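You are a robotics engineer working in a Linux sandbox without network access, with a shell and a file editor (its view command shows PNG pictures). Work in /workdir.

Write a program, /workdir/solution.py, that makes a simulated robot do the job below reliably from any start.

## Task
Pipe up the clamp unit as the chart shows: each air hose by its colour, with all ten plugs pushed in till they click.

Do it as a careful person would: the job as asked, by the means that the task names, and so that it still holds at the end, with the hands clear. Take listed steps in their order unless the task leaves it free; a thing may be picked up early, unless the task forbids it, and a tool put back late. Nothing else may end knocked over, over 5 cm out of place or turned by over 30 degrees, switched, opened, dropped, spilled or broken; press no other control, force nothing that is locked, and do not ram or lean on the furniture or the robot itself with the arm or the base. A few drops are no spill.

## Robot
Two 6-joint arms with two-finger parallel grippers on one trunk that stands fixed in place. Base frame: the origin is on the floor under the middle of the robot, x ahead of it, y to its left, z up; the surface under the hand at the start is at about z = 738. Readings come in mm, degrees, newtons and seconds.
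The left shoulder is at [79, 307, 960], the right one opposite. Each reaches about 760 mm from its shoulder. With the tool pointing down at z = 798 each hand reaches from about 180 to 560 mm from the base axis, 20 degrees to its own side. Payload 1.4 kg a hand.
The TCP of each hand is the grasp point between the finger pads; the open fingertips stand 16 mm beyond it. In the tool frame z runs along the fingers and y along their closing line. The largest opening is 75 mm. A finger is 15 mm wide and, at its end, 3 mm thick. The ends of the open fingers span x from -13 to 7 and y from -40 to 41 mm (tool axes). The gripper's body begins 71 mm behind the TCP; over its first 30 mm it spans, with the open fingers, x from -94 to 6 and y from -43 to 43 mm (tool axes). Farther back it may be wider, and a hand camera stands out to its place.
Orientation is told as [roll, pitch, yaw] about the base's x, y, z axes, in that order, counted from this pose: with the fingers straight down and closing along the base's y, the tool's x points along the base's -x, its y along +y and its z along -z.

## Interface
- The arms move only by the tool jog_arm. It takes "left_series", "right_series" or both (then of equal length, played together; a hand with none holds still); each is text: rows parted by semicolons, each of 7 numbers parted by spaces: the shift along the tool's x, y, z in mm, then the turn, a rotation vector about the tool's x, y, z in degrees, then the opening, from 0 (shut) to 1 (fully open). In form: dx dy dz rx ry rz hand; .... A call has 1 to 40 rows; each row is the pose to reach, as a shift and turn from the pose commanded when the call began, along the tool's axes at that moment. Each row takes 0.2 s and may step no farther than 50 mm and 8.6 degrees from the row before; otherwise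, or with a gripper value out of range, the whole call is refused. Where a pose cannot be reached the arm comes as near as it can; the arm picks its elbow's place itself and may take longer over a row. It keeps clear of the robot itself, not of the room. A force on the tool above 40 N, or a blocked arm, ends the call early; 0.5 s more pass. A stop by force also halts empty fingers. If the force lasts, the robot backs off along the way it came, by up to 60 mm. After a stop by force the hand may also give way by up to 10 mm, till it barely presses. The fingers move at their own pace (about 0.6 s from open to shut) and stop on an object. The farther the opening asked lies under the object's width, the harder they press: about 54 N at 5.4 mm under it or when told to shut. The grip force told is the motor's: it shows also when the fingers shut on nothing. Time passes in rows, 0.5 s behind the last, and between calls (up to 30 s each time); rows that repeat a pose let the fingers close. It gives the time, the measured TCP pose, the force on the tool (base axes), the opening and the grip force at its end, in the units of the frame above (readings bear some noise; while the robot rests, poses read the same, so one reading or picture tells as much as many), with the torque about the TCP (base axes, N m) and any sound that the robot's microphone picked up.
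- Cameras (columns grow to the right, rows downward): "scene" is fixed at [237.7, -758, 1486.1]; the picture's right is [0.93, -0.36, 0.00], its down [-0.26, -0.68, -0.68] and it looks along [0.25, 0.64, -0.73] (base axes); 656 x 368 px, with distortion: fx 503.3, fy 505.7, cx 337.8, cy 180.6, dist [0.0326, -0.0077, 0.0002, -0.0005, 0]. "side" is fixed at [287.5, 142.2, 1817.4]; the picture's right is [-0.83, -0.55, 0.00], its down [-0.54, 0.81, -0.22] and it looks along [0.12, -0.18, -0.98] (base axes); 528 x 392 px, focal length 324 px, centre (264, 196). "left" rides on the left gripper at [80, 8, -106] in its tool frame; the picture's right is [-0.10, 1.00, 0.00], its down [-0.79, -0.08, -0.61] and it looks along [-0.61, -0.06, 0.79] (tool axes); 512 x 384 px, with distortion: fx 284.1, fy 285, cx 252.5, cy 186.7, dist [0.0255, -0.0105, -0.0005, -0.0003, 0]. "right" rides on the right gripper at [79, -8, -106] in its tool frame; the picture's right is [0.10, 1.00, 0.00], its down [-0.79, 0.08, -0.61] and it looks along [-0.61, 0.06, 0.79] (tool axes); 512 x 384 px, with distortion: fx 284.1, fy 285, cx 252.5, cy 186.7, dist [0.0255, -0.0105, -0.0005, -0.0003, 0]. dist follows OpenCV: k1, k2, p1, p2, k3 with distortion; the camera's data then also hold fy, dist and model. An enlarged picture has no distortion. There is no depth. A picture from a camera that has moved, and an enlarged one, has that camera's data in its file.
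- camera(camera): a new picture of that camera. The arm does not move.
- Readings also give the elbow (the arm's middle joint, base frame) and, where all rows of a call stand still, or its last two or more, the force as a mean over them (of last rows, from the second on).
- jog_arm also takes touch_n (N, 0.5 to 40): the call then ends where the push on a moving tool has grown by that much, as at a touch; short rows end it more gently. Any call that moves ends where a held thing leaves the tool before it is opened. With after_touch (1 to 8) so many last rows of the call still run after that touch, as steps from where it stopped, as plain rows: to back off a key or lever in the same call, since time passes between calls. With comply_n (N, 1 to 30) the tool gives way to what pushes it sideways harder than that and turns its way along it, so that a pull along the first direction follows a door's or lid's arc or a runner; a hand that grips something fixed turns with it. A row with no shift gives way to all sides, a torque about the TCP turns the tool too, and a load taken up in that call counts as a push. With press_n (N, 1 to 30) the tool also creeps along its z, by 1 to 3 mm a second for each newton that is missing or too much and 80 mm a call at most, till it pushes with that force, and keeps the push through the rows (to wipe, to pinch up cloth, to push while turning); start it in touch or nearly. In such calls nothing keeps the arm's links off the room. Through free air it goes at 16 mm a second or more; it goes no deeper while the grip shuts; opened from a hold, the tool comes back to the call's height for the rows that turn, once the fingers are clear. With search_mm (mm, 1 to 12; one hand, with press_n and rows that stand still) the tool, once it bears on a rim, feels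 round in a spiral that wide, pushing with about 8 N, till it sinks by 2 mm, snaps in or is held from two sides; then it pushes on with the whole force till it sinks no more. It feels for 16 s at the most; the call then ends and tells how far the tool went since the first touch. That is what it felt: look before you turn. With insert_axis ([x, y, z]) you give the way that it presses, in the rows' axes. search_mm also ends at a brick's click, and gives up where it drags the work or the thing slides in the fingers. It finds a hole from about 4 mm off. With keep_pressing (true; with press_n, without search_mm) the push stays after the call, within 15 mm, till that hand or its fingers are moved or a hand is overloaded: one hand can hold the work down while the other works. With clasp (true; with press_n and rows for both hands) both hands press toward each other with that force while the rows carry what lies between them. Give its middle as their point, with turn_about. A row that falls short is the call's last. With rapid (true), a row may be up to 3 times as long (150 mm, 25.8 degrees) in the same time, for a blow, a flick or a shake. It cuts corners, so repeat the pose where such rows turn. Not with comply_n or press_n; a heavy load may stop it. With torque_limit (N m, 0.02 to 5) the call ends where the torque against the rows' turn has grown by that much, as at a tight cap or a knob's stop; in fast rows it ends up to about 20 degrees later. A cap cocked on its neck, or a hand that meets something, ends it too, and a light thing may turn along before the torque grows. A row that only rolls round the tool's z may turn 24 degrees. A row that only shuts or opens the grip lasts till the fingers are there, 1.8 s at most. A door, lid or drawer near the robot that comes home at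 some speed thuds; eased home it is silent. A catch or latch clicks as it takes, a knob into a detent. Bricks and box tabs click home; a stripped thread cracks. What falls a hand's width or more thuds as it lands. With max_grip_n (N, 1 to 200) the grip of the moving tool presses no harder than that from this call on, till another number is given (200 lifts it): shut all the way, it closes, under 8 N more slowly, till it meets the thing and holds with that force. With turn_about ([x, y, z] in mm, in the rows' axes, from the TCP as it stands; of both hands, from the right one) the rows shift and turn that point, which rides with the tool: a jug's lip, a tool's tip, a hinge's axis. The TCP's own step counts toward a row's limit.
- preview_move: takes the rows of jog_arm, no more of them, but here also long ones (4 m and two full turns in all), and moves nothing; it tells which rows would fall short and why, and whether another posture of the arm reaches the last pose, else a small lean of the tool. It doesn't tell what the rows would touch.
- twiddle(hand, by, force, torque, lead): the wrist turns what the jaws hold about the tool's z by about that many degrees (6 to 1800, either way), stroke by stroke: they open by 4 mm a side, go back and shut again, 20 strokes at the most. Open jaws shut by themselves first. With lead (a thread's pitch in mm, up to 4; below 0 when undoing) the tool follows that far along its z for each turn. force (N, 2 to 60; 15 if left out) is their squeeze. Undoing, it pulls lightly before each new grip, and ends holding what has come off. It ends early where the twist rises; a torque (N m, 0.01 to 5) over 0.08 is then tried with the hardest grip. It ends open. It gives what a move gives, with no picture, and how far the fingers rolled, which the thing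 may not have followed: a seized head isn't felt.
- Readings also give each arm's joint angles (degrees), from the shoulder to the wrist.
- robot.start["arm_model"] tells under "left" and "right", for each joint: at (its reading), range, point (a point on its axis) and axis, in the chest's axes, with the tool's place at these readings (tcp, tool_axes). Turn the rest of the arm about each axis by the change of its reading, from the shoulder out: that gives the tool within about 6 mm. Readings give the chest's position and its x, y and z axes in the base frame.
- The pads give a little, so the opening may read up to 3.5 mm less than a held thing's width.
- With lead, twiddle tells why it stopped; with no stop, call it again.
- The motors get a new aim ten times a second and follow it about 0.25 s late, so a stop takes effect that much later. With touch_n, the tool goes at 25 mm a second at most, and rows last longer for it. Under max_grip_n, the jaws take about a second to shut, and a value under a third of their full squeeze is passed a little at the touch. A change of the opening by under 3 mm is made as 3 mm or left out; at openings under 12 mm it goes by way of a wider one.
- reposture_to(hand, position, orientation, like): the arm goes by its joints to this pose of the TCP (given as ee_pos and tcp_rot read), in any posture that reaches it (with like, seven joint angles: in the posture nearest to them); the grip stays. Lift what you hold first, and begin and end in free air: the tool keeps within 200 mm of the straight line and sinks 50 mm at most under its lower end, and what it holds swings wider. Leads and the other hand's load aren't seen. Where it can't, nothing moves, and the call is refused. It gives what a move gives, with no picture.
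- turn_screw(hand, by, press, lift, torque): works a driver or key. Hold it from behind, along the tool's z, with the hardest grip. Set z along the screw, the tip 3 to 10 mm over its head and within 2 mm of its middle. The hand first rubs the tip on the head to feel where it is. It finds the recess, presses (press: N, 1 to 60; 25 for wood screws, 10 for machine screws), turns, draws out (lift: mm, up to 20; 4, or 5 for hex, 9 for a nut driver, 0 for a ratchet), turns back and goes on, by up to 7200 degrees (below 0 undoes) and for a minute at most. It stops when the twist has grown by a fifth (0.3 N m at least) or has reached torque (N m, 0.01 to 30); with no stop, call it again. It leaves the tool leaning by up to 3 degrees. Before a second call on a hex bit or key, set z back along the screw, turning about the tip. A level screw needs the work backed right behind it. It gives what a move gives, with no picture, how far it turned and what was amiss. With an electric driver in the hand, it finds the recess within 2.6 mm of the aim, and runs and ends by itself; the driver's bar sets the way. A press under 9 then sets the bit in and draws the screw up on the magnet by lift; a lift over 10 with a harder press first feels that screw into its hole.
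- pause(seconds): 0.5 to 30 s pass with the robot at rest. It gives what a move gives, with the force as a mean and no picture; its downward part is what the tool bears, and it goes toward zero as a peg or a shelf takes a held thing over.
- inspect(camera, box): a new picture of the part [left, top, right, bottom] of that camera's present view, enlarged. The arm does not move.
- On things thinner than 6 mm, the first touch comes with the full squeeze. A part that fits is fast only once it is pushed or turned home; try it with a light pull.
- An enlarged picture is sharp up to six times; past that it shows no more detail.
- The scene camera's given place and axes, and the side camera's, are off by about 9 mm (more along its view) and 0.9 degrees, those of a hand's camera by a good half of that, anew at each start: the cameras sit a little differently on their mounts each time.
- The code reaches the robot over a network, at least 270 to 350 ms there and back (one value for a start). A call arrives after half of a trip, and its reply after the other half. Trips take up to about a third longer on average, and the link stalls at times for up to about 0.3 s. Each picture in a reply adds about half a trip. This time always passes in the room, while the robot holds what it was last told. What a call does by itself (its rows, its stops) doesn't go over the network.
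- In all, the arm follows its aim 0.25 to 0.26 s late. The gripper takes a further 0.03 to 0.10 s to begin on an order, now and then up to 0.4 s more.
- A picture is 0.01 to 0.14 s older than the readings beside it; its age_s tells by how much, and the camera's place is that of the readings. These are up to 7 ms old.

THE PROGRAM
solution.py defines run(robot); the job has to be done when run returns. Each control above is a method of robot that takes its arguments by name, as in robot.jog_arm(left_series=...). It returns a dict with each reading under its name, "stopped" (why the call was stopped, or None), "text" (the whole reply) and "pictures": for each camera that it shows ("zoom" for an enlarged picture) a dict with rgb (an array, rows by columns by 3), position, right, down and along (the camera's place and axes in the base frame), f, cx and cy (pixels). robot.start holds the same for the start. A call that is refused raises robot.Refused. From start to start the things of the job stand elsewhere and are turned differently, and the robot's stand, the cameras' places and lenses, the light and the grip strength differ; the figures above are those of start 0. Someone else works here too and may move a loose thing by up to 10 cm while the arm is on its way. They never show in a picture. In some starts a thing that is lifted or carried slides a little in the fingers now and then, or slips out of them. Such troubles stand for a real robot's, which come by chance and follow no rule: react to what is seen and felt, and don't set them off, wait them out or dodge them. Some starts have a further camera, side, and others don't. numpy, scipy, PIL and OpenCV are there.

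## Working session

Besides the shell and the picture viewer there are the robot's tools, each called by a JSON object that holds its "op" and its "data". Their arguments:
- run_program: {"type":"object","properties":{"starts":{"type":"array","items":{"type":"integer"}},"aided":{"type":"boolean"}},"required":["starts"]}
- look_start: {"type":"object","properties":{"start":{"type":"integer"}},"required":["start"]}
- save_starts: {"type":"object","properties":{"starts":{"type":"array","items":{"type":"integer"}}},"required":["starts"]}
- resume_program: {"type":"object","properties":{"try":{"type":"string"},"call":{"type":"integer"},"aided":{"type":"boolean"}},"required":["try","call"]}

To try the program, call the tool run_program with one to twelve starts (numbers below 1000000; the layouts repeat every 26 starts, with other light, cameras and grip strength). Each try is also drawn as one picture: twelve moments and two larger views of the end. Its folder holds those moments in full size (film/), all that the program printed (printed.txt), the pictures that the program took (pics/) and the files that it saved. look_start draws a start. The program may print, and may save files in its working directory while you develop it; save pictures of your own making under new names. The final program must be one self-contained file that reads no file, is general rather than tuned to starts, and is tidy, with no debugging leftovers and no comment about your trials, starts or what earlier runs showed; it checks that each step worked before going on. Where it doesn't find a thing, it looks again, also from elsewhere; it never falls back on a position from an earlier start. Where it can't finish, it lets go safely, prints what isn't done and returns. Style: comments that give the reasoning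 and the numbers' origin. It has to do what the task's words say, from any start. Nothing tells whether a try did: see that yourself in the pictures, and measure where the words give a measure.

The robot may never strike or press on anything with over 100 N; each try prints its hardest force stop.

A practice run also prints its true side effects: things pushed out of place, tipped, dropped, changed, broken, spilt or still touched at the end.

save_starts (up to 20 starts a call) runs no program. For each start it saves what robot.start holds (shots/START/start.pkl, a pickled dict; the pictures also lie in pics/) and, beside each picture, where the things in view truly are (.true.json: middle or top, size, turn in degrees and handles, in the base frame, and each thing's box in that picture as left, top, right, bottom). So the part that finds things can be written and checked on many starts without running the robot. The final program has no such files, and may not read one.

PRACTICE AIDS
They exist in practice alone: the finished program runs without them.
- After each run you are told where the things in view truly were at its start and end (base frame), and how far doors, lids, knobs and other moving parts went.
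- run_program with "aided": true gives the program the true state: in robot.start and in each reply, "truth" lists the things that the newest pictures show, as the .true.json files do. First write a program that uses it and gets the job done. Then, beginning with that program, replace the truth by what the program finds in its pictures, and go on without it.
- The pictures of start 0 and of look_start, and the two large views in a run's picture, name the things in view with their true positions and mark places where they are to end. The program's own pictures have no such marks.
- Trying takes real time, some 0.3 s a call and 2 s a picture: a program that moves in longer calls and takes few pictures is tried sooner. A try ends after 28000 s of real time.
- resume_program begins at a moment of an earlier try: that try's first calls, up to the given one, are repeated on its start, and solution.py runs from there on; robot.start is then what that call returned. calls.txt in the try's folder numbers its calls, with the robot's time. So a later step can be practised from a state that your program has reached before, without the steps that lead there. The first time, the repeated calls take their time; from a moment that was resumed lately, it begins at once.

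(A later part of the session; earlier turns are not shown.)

View /workdir/v/a.png

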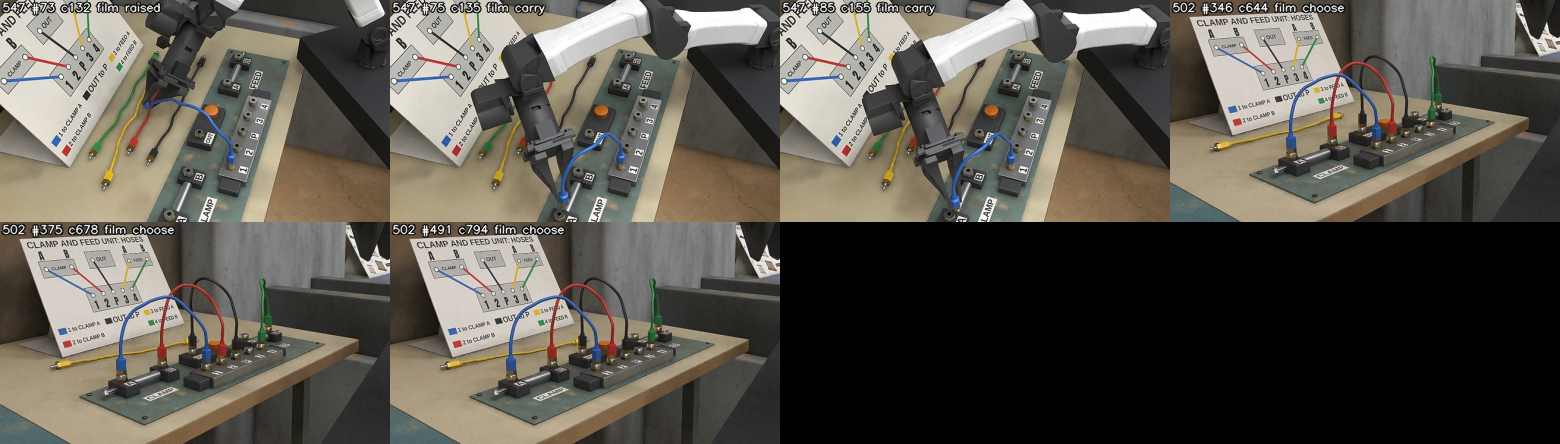

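```bash
cd /workdir/dev; grep -n "JOINT_LOW =\|JOINT_HIGH =\|JOINT_LOW," ../src/b_kin.py; sed -n '/^def inverse/,/^def /p' ../src/b_kin.py; W=110 ./tr.sh 048 547 136 305 "\[\]\|creep\|look\|hold #\|move\|survey" | sed 's/lean.*//' | head -64
```

```text
7:JOINT_LOW = np.array([-148, -88, 24, -88, 2, -118.0])      # but for the elbow, which is straight at 14
8:JOINT_HIGH = np.array([173, 118, 175, 88, 178, 118.0])
def inverse(sign, p, R):
    """Joint angles with the elbow up; not a number where the pose is out of reach."""
    w = p - R @ HAND - BASE_AXIS * [1, sign, 1]
    azimuth = np.arctan2(w[..., 1], w[..., 0])
    M = about(2, -azimuth) @ R
    pitch = np.arctan2(M[..., 0, 2], M[..., 2, 2]) % (2 * np.pi)
    swing = -np.arcsin(np.clip(M[..., 1, 2], -1, 1))
    N = about(0, -swing) @ about(1, -pitch) @ M
    roll = np.arctan2(N[..., 1, 0], N[..., 0, 0])
    out = np.hypot(w[..., 0], w[..., 1]) - SHOULDER - WRIST * np.sin(pitch)
    high = w[..., 2] - WRIST * np.cos(pitch)
    fore, crook = norm(FOREARM), np.arctan2(-FOREARM[0], FOREARM[2])
    cosine = (out ** 2 + high ** 2 - UPPER_ARM ** 2 - fore ** 2) / (2 * UPPER_ARM * fore)
    bend = np.arccos(np.where(abs(cosine) <= 1, cosine, np.nan))
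    lift = np.arctan2(out, high) - np.arctan2(fore * np.sin(bend), UPPER_ARM + fore * np.cos(bend))
    return np.degrees(np.stack([sign * azimuth, lift, bend + crook, pitch - lift - bend - crook,
                                sign * swing + np.pi / 2, sign * roll], -1))


def levers(sign, q, point):
138 292 port [-5.1 -10.5 2 ] f0.65 TIP [4 13.2 -8.3] 
140 296 port [-0.9 -12.9 -0.3] f0.38 TIP [-3 -2 9.8] 
142 300 port [0.3 -11.1 0.3] f0.50 TIP [-4.4 -5.6 3.2] 
144 304 port [-0.1 -12.7 1.1] f0.40 TIP [-0.4 2.2 1.6] 
146 307 port [-0.2 -11.1 0.7] f0.50 TIP [1 -2.3 3.2] 
148 311 port [0 -11.3 0.3] f0.54 TIP [0.3 -0.1 2.5] 
150 317 press 4 True F [-2.1 0.5 4.9] tip z -12.7 
151 317 port [-6.2 -10.1 0.2] f0.68 TIP [6.4 7.3 -12.9] 
151 317 ## the blue plug has turned too far in the fingers
155 326 carried CLAMP A side -48 False
158 331 port [0 0 0] f0.26 TIP [1.2 1.2 4.9] 
160 334 port [-0.1 0.3 -0.2] f0.40 TIP [0.1 -4.2 6.2] 
162 338 port [0 0 0] f0.32 TIP [-0.2 -2.9 5.8] 
164 342 port [0 0 0] f0.32 TIP [-0.3 -3.8 6.7] 
166 346 port [0 0 0] f0.20 TIP [-0.4 -3.3 7.2] 
168 350 port [-10 -10.3 1.1] f0.68 TIP [9.7 7.7 5.2] 
170 353 port [-9.2 -11.2 1.6] f0.73 TIP [2.6 2.9 8.7] 
172 357 port [-10.2 -12.1 1.5] f0.76 TIP [0.6 -0.3 9.1] 
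174 361 port [-9 -12 1.3] f0.64 TIP [-0.7 -1.8 4 ] 
176 367 press 4 True F [-0.7 -0.2 5.7] tip z -7.9 
177 367 port [0.7 -11.4 0.2] f0.34 TIP [-10.7 1.5 -8.1] 
177 367 ## the blue plug has turned too far in the fingers
180 374 carried CLAMP A side -48 False
183 379 port [-7.3 -10.1 0.9] f0.71 TIP [5.8 6.6 10.4] 
185 382 port [-0.1 -11.9 0.3] f0.49 TIP [-6.4 -1.5 3.4] 
187 386 port [-0.5 -10.8 -0.1] f0.54 TIP [-0.1 -5.2 8.2] 
189 390 port [0.4 -11.1 0.2] f0.55 TIP [-0.2 -1.8 6.2] 
191 396 press 4 True F [-2.4 1.8 6.6] tip z -12.6 
192 396 port [0.1 -12.6 0.4] f0.52 TIP [-0.8 8.8 -12.9] 
192 396 ## the blue plug has turned too far in the fingers
193 400 ## the blue plug does not go into port CLAMP A
193 400 lay p[184.3 -37.1 28.7] tilt 45 az -35 s0.66
210 419 choose cost 169/169 op 32 [-3 0 11.5] [-19 36 108 18 68 -105] [186 -35 21] sl 62 h 3 {}
210 419 ## taking the blue hose to port CLAMP A with the right arm
227 459 carried CLAMP A side -48 False
230 463 port [0 0 0] f0.28 TIP [0.6 -1.7 11.1] 
232 466 port [0 0 0] f0.33 TIP [0.8 -2.4 5.3] 
234 470 port [-10.6 -10.5 1.7] f0.73 TIP [10.6 5.8 9.9] 
236 474 port [0.4 -10.4 0 ] f0.31 TIP [-11.6 -0.3 4.2] 
238 478 port [0.2 -10.8 -0.2] f0.40 TIP [-4.9 -1.6 5.4] 
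240 482 port [0.6 -10.3 0 ] f0.49 TIP [-2.2 -1.5 4.8] 
242 486 port [0.1 -10.1 0.4] f0.42 TIP [-0.9 -6.4 11.5] 
244 490 port [1.4 -10.8 0.7] f0.41 TIP [-1.1 2.1 1.5] 
246 494 port [0 -10.7 0.7] f0.48 TIP [-0.6 -0.3 2.4] 
248 500 press 4 True F [7.4 -1.5 7.7] tip z -1.2 
249 500 port [-0.6 -9.9 -1.9] f0.40 TIP [1.4 0.8 0.6] 
249 500 ## the blue plug has turned too far in the fingers
253 509 carried CLAMP A side -48 False
256 514 port [-8.3 -10.2 1.4] f0.71 TIP [9.2 9.9 5.3] 
258 518 port [-0.6 -11.7 0.3] f0.52 TIP [-7.1 -0.6 4.4] 
260 522 port [0.7 -11.1 -0 ] f0.39 TIP [-2.1 -2.5 5.9] 
262 525 port [0.3 -11 0.4] f0.55 TIP [-2.2 -2.8 1.5] 
264 529 port [-0.2 -11.3 0.2] f0.53 TIP [-0.8 -1.4 1.6] 
266 533 port [-0.3 -11.2 -0.1] f0.50 TIP [-0.5 -5.2 5.5] 
268 537 port [-2.5 -12.1 1.2] f0.62 TIP [1.8 4.4 -5.7] 
270 541 port [-1.1 -12.1 3.3] f0.58 TIP [1 3.5 -5.8] 
272 545 port [-12.2 -12.9 1.5] f0.76 TIP [11.6 -4.8 13.5] 
272 545 ## something keeps the blue plug from port CLAMP A
275 552 carried CLAMP A side -62 False
278 556 port [2.3 -0.4 0.2] f0.68 TIP [-1.3 -3.2 14 ] 
280 559 port [2.2 -0.5 0.3] f0.74 TIP [-0.3 -2.6 6.6] 
282 563 port [2.1 -0.2 -0 ] f0.78 TIP [0.5 -3.6 7.6] 
284 566 port [2.2 -0.4 0 ] f0.77 TIP [0.5 -2.3 7.6] 
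286 572 press 4 True F [0.9 1.6 5.7] tip z -3.8 
```

```bash
cd /workdir; wc -l src/*.py; cat src/h_job.py
```

```text
   110 src/a_head.py
    69 src/b_kin.py
   203 src/c_view.py
   323 src/d_plug.py
   237 src/e_arm.py
   320 src/f_world.py
   342 src/g_plan.py
   915 src/h_job.py
  2519 total
# ---------------------------------------------------------------------------
# The job.
# ---------------------------------------------------------------------------
# An arm waits folded up: over its own shoulder, swung outwards or swung inwards.
PARKINGS = np.array([[25, -50, 122, 80, 90, 0], [-80, -25, 112, 65, 90, 0], [25, -25, 112, 65, 90, 0]], float)
HANDING_OVER = 150                                  # the cost of passing a plug on by way of an empty port
LOOKOUTS = np.array([(190, -170, 10), (190, 170, 10), (190, 0, 10), (90, 330, 10), (90, -330, 10), (0, 0, 10)], float)


class Job:
    def __init__(self, robot):
        self.robot, self.sounds = robot, set()
        self.arms = [Arm(robot, side, self.sounds) for side in ("left", "right")]
        self.fixed = [name for name in ("scene", "side") if name in robot.start["pictures"]]
        self.watchers = []                          # the fixed cameras, once posed in the unit's frame
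        self.loose = {colour: [] for colour in CHART}
        self.curves = {}                            # of the hoses whose two ends are known
        self.burdens = {}                           # for each lying hose, those that lie on it
        self.seated = set()
        self.held = None                            # the plug in hand, in the tool frame
        self.mouth = None                           # where the hand's camera has the port that this plug is going to
        self.tries = collections.Counter()          # steps since a plug last went in, by kind and colour
        self.restarts = collections.Counter()       # by the port at which the hose had been begun
        self.setbacks = []                          # arm, place and side of what has gone wrong

    # ----- Moving about -----

    def ends(self, colour):
        return [seated_plug(colour, port) for port in CHART[colour] if port in self.seated] + self.loose[colour]

    def anchor(self, colour):
        """A port in which this hose already sits, or None."""
        return next((port for port in CHART[colour] if port in self.seated), None)

    def obstacles(self, arm, target=None):
        """All that the arm should keep clear of, but for the plug that it is after or is setting in."""
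        hard, arches, strangers, own = [], [], [], []
        for colour in CHART:
            ends, curve = self.ends(colour), self.curves.get(colour, np.zeros((0, 3)))
            soft = own if target is not None and target.colour == colour else strangers
            for plug in ends:
                if plug not in self.loose[colour]:  # next to a seated plug the hose hardly gives way
                    hard += [plug_balls(plug), as_balls(plug.at(HOSE_END + np.array([8, 18])), HOSE_RADIUS)]
                elif plug is not target:
                    soft.append(plug_balls(plug))
            if not self.anchor(colour):             # a lying hose sags between its plugs, or can be pressed down
                soft.append(as_balls(np.c_[curve[:, :2], np.maximum(curve[:, 2] - 5, HOSE_RADIUS)], HOSE_RADIUS))
            elif soft is own:
                curve = curve if target in ends else hose_curve(ends[0], target)
                soft.append(as_balls(curve[norm(curve - target.p) > 60], HOSE_RADIUS))
            else:                                   # the top of an arch is known to about 15 mm only
                soft.append(np.c_[curve, np.interp(curve[:, 2], (70, 170), (HOSE_RADIUS + 1, 15))])
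                arches += list(curve) if colour in self.finished() else []
        return Obstacles(arm, self.arms[arm is self.arms[0]], hard, arches, strangers, own,
                         target and self.anchor(target.colour), self.setbacks)

    def go(self, arm, q, load=None, extra_cost=None, pace=1.0):
        if load is None:
            arm.resync()                            # a stop, even of the other arm, may have reset the command
        path = self.obstacles(arm).path(arm.q, q, max(arm.opening, arm.width), load, extra_cost)
        if not arm.move(path, pace):
            raise Caught("the %s arm was stopped on its way" % arm.side)

    def withdraw(self, arm):
        """Feel a way out from among the arches, in steps too short to pull hard at one."""
        for _ in range(5):
            obstacles, start = self.obstacles(arm), arm.pose()[0]
            hard, _, arches = obstacles.gaps(arm.q, arm.width)
            q, way = obstacles.step_out(arm.width) if hard < 3 or arches < 15 else (None, None)
            if q is None:
                return
            if not arm.move([q], 0.3) or arm.distance(q) > 20:
                self.setbacks.append((arm, start, way))

    def park(self, arm):
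        """Fold the arm up where it hides least of the work from the fixed cameras."""
        x, y = grid(range(-30, 331, 40), range(-300, 301, 50))
        work = arm.model.origin + np.c_[x, y] @ arm.model.axes.T[:2]
        centres, radii = arm_balls(arm, PARKINGS, 0.0)
        hidden = 0.01 * np.arange(len(PARKINGS))
        for name in self.fixed:
            eye = self.robot.start["pictures"][name]["position"]
            hidden += (norm(np.cross((centres - eye)[:, None], unit(work - eye)[:, None])) < radii + 10).any(2).mean(1)
        if abs(arm.q - PARKINGS[hidden.argmin()]).max() > 5:
            self.withdraw(arm)
            self.go(arm, PARKINGS[hidden.argmin()])

    # ----- Finding the unit -----

    def glance(self):
        """Tell the arms roughly where the unit is, if a fixed camera can make it out."""
        for name in self.fixed:
            whole = Camera(self.robot, name).photo()
            posed = find_unit(whole, Calibration.MIDDLE[2])
            if posed:
                for arm in self.arms:
                    arm.model.place_unit(whole, posed)
                return

    def search_unit(self, arm):
        """Look for the unit from high up: first where it is thought to be, then all over the table."""
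        model = arm.model
        places = [np.array([30, -60 * arm.sign, BLOCK_TOP]), np.array([30, -170 * arm.sign, BLOCK_TOP])]
        places += [model.to_unit(model.MIDDLE + [x, -arm.sign * y, 0]) for y in (0, 250, -200) for x in (50, -70)]
        for place in places:
            q, sight = viewpoints(self.obstacles(arm), place, (340, 400, 460))
            if len(q) == 0:
                continue
            cost = angle_between(sight, -UP) + 0.2 * abs(q - arm.q).max(1) - 4 * count_marks(arm, q)
            with contextlib.suppress(Trouble):
                self.go(arm, q[cost.argmin()])
            view = arm.photo()
            in_base = view.moved(model.origin + model.axes @ view.p, model.axes @ view.R)
            posed = find_unit(in_base, model.MIDDLE[2])
            sighting = posed and sight_marks(posed, 4)
            if sighting:
                for each in self.arms:
                    if not each.model.sightings:
                        each.model.place_unit(in_base, posed)
                model.add(arm.q, *sighting)
                return True
        return False

    def calibrate(self, arm):
        """View the unit from postures as unlike as can be, which tells the joints' errors apart."""
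        if not self.search_unit(arm):
            return
        obstacles = self.obstacles(arm)
        options = np.vstack([viewpoints(obstacles, np.array([20, y, BLOCK_TOP]), (240, 310))[0] for y in (-100, 0, 100)])
        options = options[(obstacles.gaps(options, 10.0)[0] > 50) & (count_marks(arm, options) >= 9)]
        chosen = [arm.q]
        for _ in range(min(8, len(options))):
            apart = norm((options[:, None] - chosen) * [1.5, 1.5, 1.5, 1, 1, 0.6]).min(1)
            chosen.append(options[apart.argmax()])
        del chosen[0]
        while chosen:
            with contextlib.suppress(Trouble):      # wherever the arm has got to, the view is of use
                self.go(arm, chosen.pop(int(np.argmin(abs(np.array(chosen) - arm.q).max(1)))))
            sighting = sight_marks(arm.photo(), 20)
            if sighting:
                arm.model.add(arm.q, *sighting)

    def pose_watcher(self, name, model):
        """A fixed camera posed in the unit's frame: roughly by an arm's calibration, then on the marks that it shows."""
        camera, level = Camera(self.robot, name), model.LEAN.T @ model.axes
        camera.p, camera.R = (camera.p - model.origin) @ level, level.T @ camera.R
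        view = camera.photo(MARKS, 150)
        sightings = filter(None, (sight_marks(guess, reach) for guess in line_up(view) for reach in (6, 12, 20)))
        view, marks, _ = max(sightings, key=lambda sighting: len(sighting[1]), default=(view, [], []))
        camera.p, camera.R, camera.marks_seen = view.p, view.R, len(marks)
        return camera

    def prepare(self):
        for arm in self.arms:
            arm.opening = 0                         # shut fingers hide least of the picture
            self.park(arm)
        self.glance()
        for arm in sorted(self.arms, key=lambda arm: arm.sign * arm.model.origin[1]):
            self.calibrate(arm)
            self.park(arm)
        self.workers = [arm for arm in self.arms if len(arm.model.sightings) >= 4]
        if not self.workers:
            raise Trouble("the clamp unit is not found")
        watchers = [self.pose_watcher(name, self.workers[0].model) for name in self.fixed]
        self.watchers = sorted(watchers, key=lambda camera: -min(camera.marks_seen, 16))     # a free, steep view first

    # ----- Finding the plugs -----

    def missing(self, colours):
        return [colour for colour in colours if len(self.ends(colour)) < 2]

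    def bend(self, colour):
        """Guess how the hose runs, if both its ends are known."""
        self.curves.pop(colour, None)
        if not self.missing([colour]):
            self.curves[colour] = hose_curve(*self.ends(colour))

    def note(self, plug):
        """Keep the best fits of this colour, one for each place."""
        if any(norm(plug.p - seated_plug(plug.colour, port).p) < 16 for port in self.seated):
            return
        kept = []
        for each in sorted(self.loose[plug.colour] + [plug], key=lambda each: -each.score):
            if all(norm(each.p - better.p) > 40 for better in kept):
                kept.append(each)
        self.loose[plug.colour] = kept[:2 - len(self.seated & set(CHART[plug.colour]))]

    def measure(self, eye, plug, expected=True):
        """The plug as a new picture shows it. It has no score where the fit has merely hit on the hose's other plug."""
        view = eye.photo(plug.p, 80)
        found = measure(view, plug.colour, plug if expected else None) or Plug(plug.colour, plug.p, plug.R)
        for other in self.ends(plug.colour):
            if port_of(other) not in (None, port_of(plug)) and off_line(view, found, other) < 16:
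                found.score *= found.score > 0.75 and norm(found.p - other.p) > 60
        # A free end is often seen end on, with its collar hidden. From afar its place then tells more of its lean.
        anchor = self.anchor(plug.colour)
        if anchor and found.score < 0.65 and view.p[2] > 220 and not port_of(found):
            end = spot_end(view, plug.colour, anchor)
            if end and (found.score < end.score or off_line(view, end, found) > 10
                        or angle_between(end.axis, found.axis) > 25):
                return end
        return found

    def scan(self, eye, colours, place, span):
        """Spot plugs round this place, and measure each in an enlarged picture of its own."""
        wide = eye.photo(place, span)
        for colour in colours:
            end = self.anchor(colour) and spot_end(wide, colour, self.anchor(colour))
            for rough in [end] if end else spot_plugs(wide, colour, 5)[:3]:
                known = [plug for plug in self.ends(colour) if plug.score > 0.72 or port_of(plug)]
                if rough.score < 0.5 or any(off_line(wide, rough, plug) < 14 for plug in known):
                    continue
                plug = self.measure(eye, rough, expected=rough is end)
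                if plug.score > 0.52:
                    self.note(plug)

    def seen_open(self, port):
        return any(is_open(watcher.photo(port_top(port), 70), port) for watcher in self.watchers[:1])

    def confirm(self, plug):
        """The plug as the fixed cameras now see it. If they do not, it may just be hidden: then it is kept in doubt."""
        if port_of(plug):
            return Plug(plug.colour, plug.p, plug.R, 1.0 - self.seen_open(port_of(plug)))
        for watcher in self.watchers:
            found = self.measure(watcher, plug)
            if found.score > 0.55:
                return plug if off_line(watcher, plug, found) < 5 and found.score < min(0.75, plug.score) else found
        return Plug(plug.colour, plug.p, plug.R, min(plug.score, 0.5))

    def doubtful(self, colours):
        return [colour for colour in colours
                if self.missing([colour]) or any(plug.score < 0.6 for plug in self.loose[colour])]

    def survey(self, wanted):
        """Bring plugs and hoses up to date by the fixed cameras. The hands help to look for the wanted colours."""
        for colour in CHART:
            before, self.loose[colour] = self.loose[colour], []
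            for plug in map(self.confirm, before):
                if plug.score > 0:                  # a mere guess has no score
                    self.note(plug)
        for place, watcher in itertools.product(LOOKOUTS[:5], self.watchers):
            if self.doubtful(CHART):
                self.scan(watcher, self.doubtful(CHART), place, 300)
        self.search(wanted)
        for colour in CHART:
            self.bend(colour)
        lying = [colour for colour in CHART if len(self.loose[colour]) == 2 and not self.standing(colour)]
        self.burdens = {colour: [] for colour in CHART}
        if lying and self.watchers:
            view = self.watchers[0].photo(np.vstack([self.curves[colour] for colour in lying]), 100)
            self.curves.update({colour: trace_hose(view, colour, self.curves[colour]) for colour in lying})
            for lower, upper in itertools.permutations(lying, 2):
                if lies_under(view, lower, *((*self.loose[each], self.curves[each]) for each in (lower, upper))):
                    self.burdens[lower].append(upper)

    def search(self, colours):
        """Look for missing plugs with the hand cameras, from a new place each time."""
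        used, known = [np.zeros(3)], [plug.at(150) * [1, 1, 0] for colour in self.missing(colours)
                                      for plug in self.ends(colour)]
        places = LOOKOUTS[np.argsort(norm(LOOKOUTS - [150, 0, 0] - known[0]))] if known else LOOKOUTS
        for place in [*places, *places[:3]]:
            if not self.missing(colours):
< truncated lines 273-640 >
....pose()).at(-4 - ahead / 2), 48 + ahead)
        found = refit(view.moved(arm.model.camera_place, arm.model.camera_axes), held, prior)
        if found.score > min(0.55, max(0.4, held.score - 0.1)):         # else a hose hangs in front of the camera
            self.held = found
        return view

    # ----- Setting it in -----

    def choose_side(self, grasp, extra_cost):
        """Which of the SIDES of the port the hand is to lie on, for the plug as it is held."""
        held, port = self.held, grasp.port
        obstacles = self.obstacles(grasp.arm, seated_plug(held.colour, port))
        wound = winding(obstacles, held, (grasp.place, grasp.axis, grasp.side), (port_top(port), UP, SIDES))
        cost = np.where(wound < IMPOSSIBLE, setting(obstacles, held, port) + wound + extra_cost, np.inf)
        if np.isinf(cost.min()) or ((FINGER_CORNERS - held.p) @ held.axis).min() < COLLAR:
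            raise Trouble("the %s plug cannot be set in as it is held" % held.colour)
        return cost.argmin()

    def carry(self, arm, port, side):
        """Bring the held plug over the port."""
        held = self.held
        over, arm.load = over_port(arm, held, port, side), np.zeros(6)
        self.go(arm, over, plug_balls(held), self.strain if self.anchor(held.colour) else self.lifting, 0.35)
        if arm.distance(over) > 30:
            raise Trouble("the %s hose holds the hand back" % held.colour)

    def land(self, arm, port, side, way):
        """Bring the first plug of a hose over the port, and in passing set the free end down that way from it.

        Each hose has a curl of its own. If that takes the end to where it is hard to get at, aim off and try again."""
        held, colour, foot = self.held, self.held.colour, port_top(port) * [1, 1, 0]
        obstacles, over = self.obstacles(arm, seated_plug(colour, port)), over_port(arm, held, port, side)
        _, places, _, crowded, costs = self.once_begun(colour, port).lanes(colour, other_port(colour, port))
        goal, aim, way_back = foot + LANDING * way, way, []
        for _ in range(3):
            # The end has to bear on the table before the plug is turned upright, or the hose would swing round.
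            low = leaning(obstacles, held, foot + 135 * aim - 135 * UP, aim, over)
            high = leaning(obstacles, held, foot + (LANDING - 20) * aim + 10 * UP, aim, low)
            self.loose[colour] = []
            for q, extra_cost in (*way_back, (high, self.strain), (low, self.lifting)):
                self.go(arm, q, plug_balls(held), extra_cost, 0.35)
            self.loose[colour] = [landed_plug(colour, port, goal)]
            self.carry(arm, port, side)
            end = next(filter(None, (spot_end(eye.photo(goal, 450), colour, port) for eye in self.watchers)), None)
            if end is None:
                return
            got, wanted = ((costs - crowded)[norm(places - place).argmin()] for place in (end.p, goal))
            astray = angle_between((places - foot) * [1, 1, 0], (end.p - foot) * [1, 1, 0]).min() > 8
            miss = bearing(end.p - foot, way) * (astray or got > wanted + 400)
            if abs(miss) < 12:
                return
            aim, way_back = turn(-np.clip(0.8 * miss, -45, 45) * UP) @ aim, [(low, None), (high, None)]

    def sight_port(self, arm, port):
        """Measure plug and port in one picture. Gives the way from the tip to the port's mouth."""
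        gap = self.held.out_of(*arm.pose()).at(TIP)[2] - PORT_TOP
        view = self.check_hold(arm, max(gap + 14, 4))
        mouth, found = find_port(view, self.mouth)
        if found > 0.5:                             # across the line of sight, a picture beats the calibration
            sight, offset = unit(mouth - view.p), mouth - port_top(port)
            self.mouth = port_top(port) + (offset - offset @ sight * sight) * [1, 1, 0.5]
        return (mouth if found > 0.35 else self.mouth) - self.held.out_of(*arm.pose()).at(TIP)

    def aim(self, arm, port, offset):
        """Steer the arc on which the shoulder lowers the tip through the port's mouth, with the plug upright.

        Gives the shoulder's turn that puts the tip 3 mm deep."""
        last = np.zeros(5)
        for tries in range(9):
            miss = self.sight_port(arm, port) + offset
            miss = np.r_[miss, np.degrees(np.cross(arm.pose()[1] @ self.held.axis, UP))]
            fall = arm.sweeps(self.held.at(TIP))[1]
            off_arc = np.eye(6) - np.outer(fall / fall[2], np.eye(6)[2])
            gauges = np.vstack([off_arc[:2] / 0.6, off_arc[3:5] / 1.5, np.eye(6)[2] / 5])
            errors = norm((gauges[:4] @ miss).reshape(2, 2)) / [1, 1.3]
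            if errors.max() < 1 + (tries / 6) ** 2 and -20 < miss[2] < -1:
                return (miss[2] - 3) / fall[2]
            if tries > 2 and norm(miss[:3] + 6 * UP) > 14:
                break
            change = miss + 6 * fall / fall[2]
            overshot = gauges @ change @ last < -0.4 * last @ last      # a joint has swung through its play
            short = arm.steer(self.held.at(TIP), change * (0.6 if overshot else 1), gauges)
            arm.load = np.clip(arm.load + short - np.clip(short, -0.5, 0.5), -MOST_LOAD, MOST_LOAD)
            last = gauges @ change
        raise Trouble("something keeps the %s plug from port %s" % (self.held.colour, port))

    def enter(self, arm, port, side):
        """Set the nipple into the port. One joint alone lowers it, whose arc friction cannot bend."""
        self.check_hold(arm)
        self.mouth = port_top(port)
        for ahead, aside in ((0, 0), (0, 0), (1.3, 0), (-1.3, 0), (0, 1), (0, -1), (2.5, 0), (-2.5, 0)):
            hover = arm.model.joints(*tool_for(self.held, self.mouth + (9 - TIP) * UP, UP, side))
            if not in_range(hover, 0.5) or abs(hover - arm.q).max() > 30:
                raise Trouble("the %s plug has turned too far in the fingers" % self.held.colour)
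            arm.move([hover], 0.15)
            drop = self.aim(arm, port, ahead * side + aside * np.cross(UP, side) - 0.7 * UP)
            arm.creep(np.eye(6)[1] * drop, free=False)
            for force in (4, 8):                    # the mouth is a funnel, some 2 mm wide and deep
                self.press(arm, force)
                miss = self.sight_port(arm, port)
                if miss[2] > 2 and norm(miss[:2]) < 4:
                    return
                if miss[2] < 0.5 or norm(miss[:2]) > 2.5:
                    break
        raise Trouble("the %s plug did not find port %s" % (self.held.colour, port))

    def press(self, arm, force, rock=0.0):
        """Bear down on the plug with this force, as straight as the room allows, and rock it sideways (in N m)."""
        for askance in np.linspace(0, 0.34, 18):
            lead, room = bear_down(arm, arm.q, self.held, force, askance)
            if room > 7:
                break
        _, R, _, axes = forward(arm.sign, arm.q)
        sway = rock * np.clip(room / 14, 0, 1) * axes @ unit(R[:, 2] * [1, 1, 0]) / STIFFNESS
        commands = arm.q + lead + np.outer(np.linspace(-1, 1, 7 if rock else 4), sway)
        excess = overreach(arm, arm.q, commands).max()
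        if excess > 1.4 or room < -2:
            return False
        if excess < 1:
            return arm.play(arm.spaced(commands, 0.4))
        return arm.play(arm.spaced([commands[-2], arm.q + 0.8 * lead / excess]))    # too short to count as blocked

    def push(self, arm, port):
        """Push ever harder until the plug snaps in, then ease off so that the arm does not spring.

        Friction in the wrist can hold the plug askew, so that it binds: a stubborn one is rocked."""
        self.sounds.discard("snap")
        refusals = 0
        for k, force in enumerate((8, 12, 16, 19, 21, 23, 25, 27, 29, 31, 34)):
            refusals += not self.press(arm, force, 0.4 * (-1) ** k * (force > 20))
            if "snap" in self.sounds or refusals == 3:
                break
        if force < 20:                              # the latch takes up to 3 mm before the plug is home
            self.press(arm, 19)
        for share in (0.35, 0.1, 0):
            self.press(arm, share * force)
        depth = self.sight_port(arm, port)[2]       # 13 mm when it is home
        if depth < (9.5 if "snap" in self.sounds else 12):
            raise Trouble("the %s plug did not click in port %s" % (self.held.colour, port))

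    def set_in(self, grasp):
        """Take the held plug to its port and push it home, from another side if need be."""
        arm, colour, port = grasp.arm, grasp.colour, grasp.port
        extra_cost, ways = (0, None) if self.anchor(colour) else self.landings(colour, port)
        self.choose_side(grasp, extra_cost)         # a hold that is of no use is best given up before the lift
        self.raise_hose(arm, high=ways is not None)
        for _ in range(3):
            self.check_hold(arm)
            k = self.choose_side(grasp, extra_cost)
            try:
                if ways is None or self.loose[colour]:
                    self.carry(arm, port, SIDES[k])
                else:
                    self.land(arm, port, SIDES[k], ways[k])
                self.enter(arm, port, SIDES[k])
                if port in CHART[colour]:
                    self.push(arm, port)
                    self.seated.add(port)
                else:                               # it only waits here: deep enough to stay, short of the latch
                    self.press(arm, 7)
                    self.press(arm, 0)
                return
            except Trouble as trouble:
                self.setbacks.append((arm, port_top(port), SIDES[k]))
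                if isinstance(trouble, Caught):
                    raise
                print(trouble)
                self.pull_out(arm)
        raise Trouble("the %s plug does not go into port %s" % (colour, port))

    def let_go(self, arm):
        """Open the fingers and draw them off the plug."""
        arm.load = np.zeros(6)
        arm.grip(max(arm.opening, arm.width + 15))
        p, R = arm.pose()
        ways = unit(np.array([-R[:, 2] + 0.3 * UP, way_out(R), UP]))
        q = arm.model.joints(p + 45 * ways, np.tile(R, (3, 1, 1)))
        cost = self.obstacles(arm).unease(q, OPENING) + [0, 10, 40]
        if np.isfinite(cost.min()):
            arm.move([q[cost.argmin()]], 0.3)

    def handle(self, grasp, targets=None):
        """Take a hose and set its plug in. If it has no port to go to, or fails to, lay it down for a better start."""
        arm, colour, attempt = grasp.arm, grasp.colour, (grasp.arm, grasp.place, grasp.side)
        try:
            grasp = self.approach(grasp)
            self.take(grasp)
            if grasp.port:
                self.set_in(grasp)
            else:
                self.raise_hose(arm, high=True)
                self.put_down(grasp, targets)
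        except Trouble as trouble:
            print(trouble)
            self.setbacks.append(attempt)
            lifted = self.held and arm.width > 1.5 and grasp.plug not in self.loose[colour]
            if lifted and grasp.port and not isinstance(trouble, Caught):
                self.loose[colour] = []
                self.put_down(grasp, self.targets(colour))
        finally:
            if self.held and port_of(self.held.out_of(*arm.pose())):
                self.note(self.held.out_of(*arm.pose()))
            self.held = None
            self.bend(colour)
            self.let_go(arm)

    def step(self, option):
        colour = option.colour
        self.tries[type(option), colour] += 1
        if isinstance(option, Grasp):
            print("taking the %s hose to port %s with the %s arm" % (colour, option.port, option.arm.side))
            self.handle(option)
        elif isinstance(option, Shift):
            print("shifting the %s hose with the %s arm" % (colour, option.arm.side))
            self.handle(option.grasp, option.targets)
        elif isinstance(option, Rake):
            print("drawing the %s hose nearer with the %s arm" % (colour, option.arm.side))
            self.setbacks.append((option.arm, option.place, option.side))   # counts if the hose stays put
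            self.fetch(option)
        else:
            print("beginning the %s hose afresh" % colour)
            self.restarts[self.anchor(colour)] += 1
            self.strike_off(colour, self.anchor(colour))

    def strike_off(self, colour, port):
        """From now on this plug counts as a loose one that stands in its port."""
        self.seated.remove(port)
        self.loose[colour].append(seated_plug(colour, port))
        self.tries.clear()

    def check_seats(self):
        """Strike off each port that a fixed camera sees empty, or whose plug it sees standing high."""
        for colour in CHART:
            for port in self.seated & set(CHART[colour]):
                views = [watcher.photo(port_top(port) + 10 * UP, 70) for watcher in self.watchers if watcher.marks_seen]
                if any(is_open(view, port) for view in views) or stands_high(views, seated_plug(colour, port)):
                    print("the %s plug has come out of port %s" % (colour, port))
                    self.strike_off(colour, port)

    def work(self):
        """Look, choose and act, until all plugs are in or 24 rounds in a row have got no farther."""
        self.prepare()
        wanted, most, idle = list(CHART), 0, 0
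        while idle < 24:
            try:
                for arm in self.arms:
                    self.park(arm)
                if "pop" in self.sounds or len(self.seated) == len(PORTS):
                    self.sounds.clear()
                    self.check_seats()
                if len(self.seated) == len(PORTS):
                    return
                self.survey(wanted)
                option = self.choose()
                wanted = [option.colour] if option else list(CHART)
                if option is None:
                    idle += 3
                    del self.setbacks[::2]          # what has failed once is now worth another try
                    raise Trouble("no plug is found within reach")
                self.step(option)
            except Trouble as trouble:
                print(trouble)
            idle += 1
            if len(self.seated) > most:
                most, idle = len(self.seated), 0
                self.tries.clear()
                self.fetching.cache_clear()

    def finish(self):
        for arm in self.arms:
            try:
                self.park(arm)
            except Trouble as trouble:
                print(trouble)
        left = ["%s into %s" % (colour, port) for colour in CHART for port in CHART[colour] if port not in self.seated]
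        print("not done: " + ", ".join(left) if left else "all ten plugs have clicked in")


def run(robot):
    job = Job(robot)
    try:
        job.work()
    except Trouble as trouble:
        print(trouble)
    finally:
        job.finish()
```

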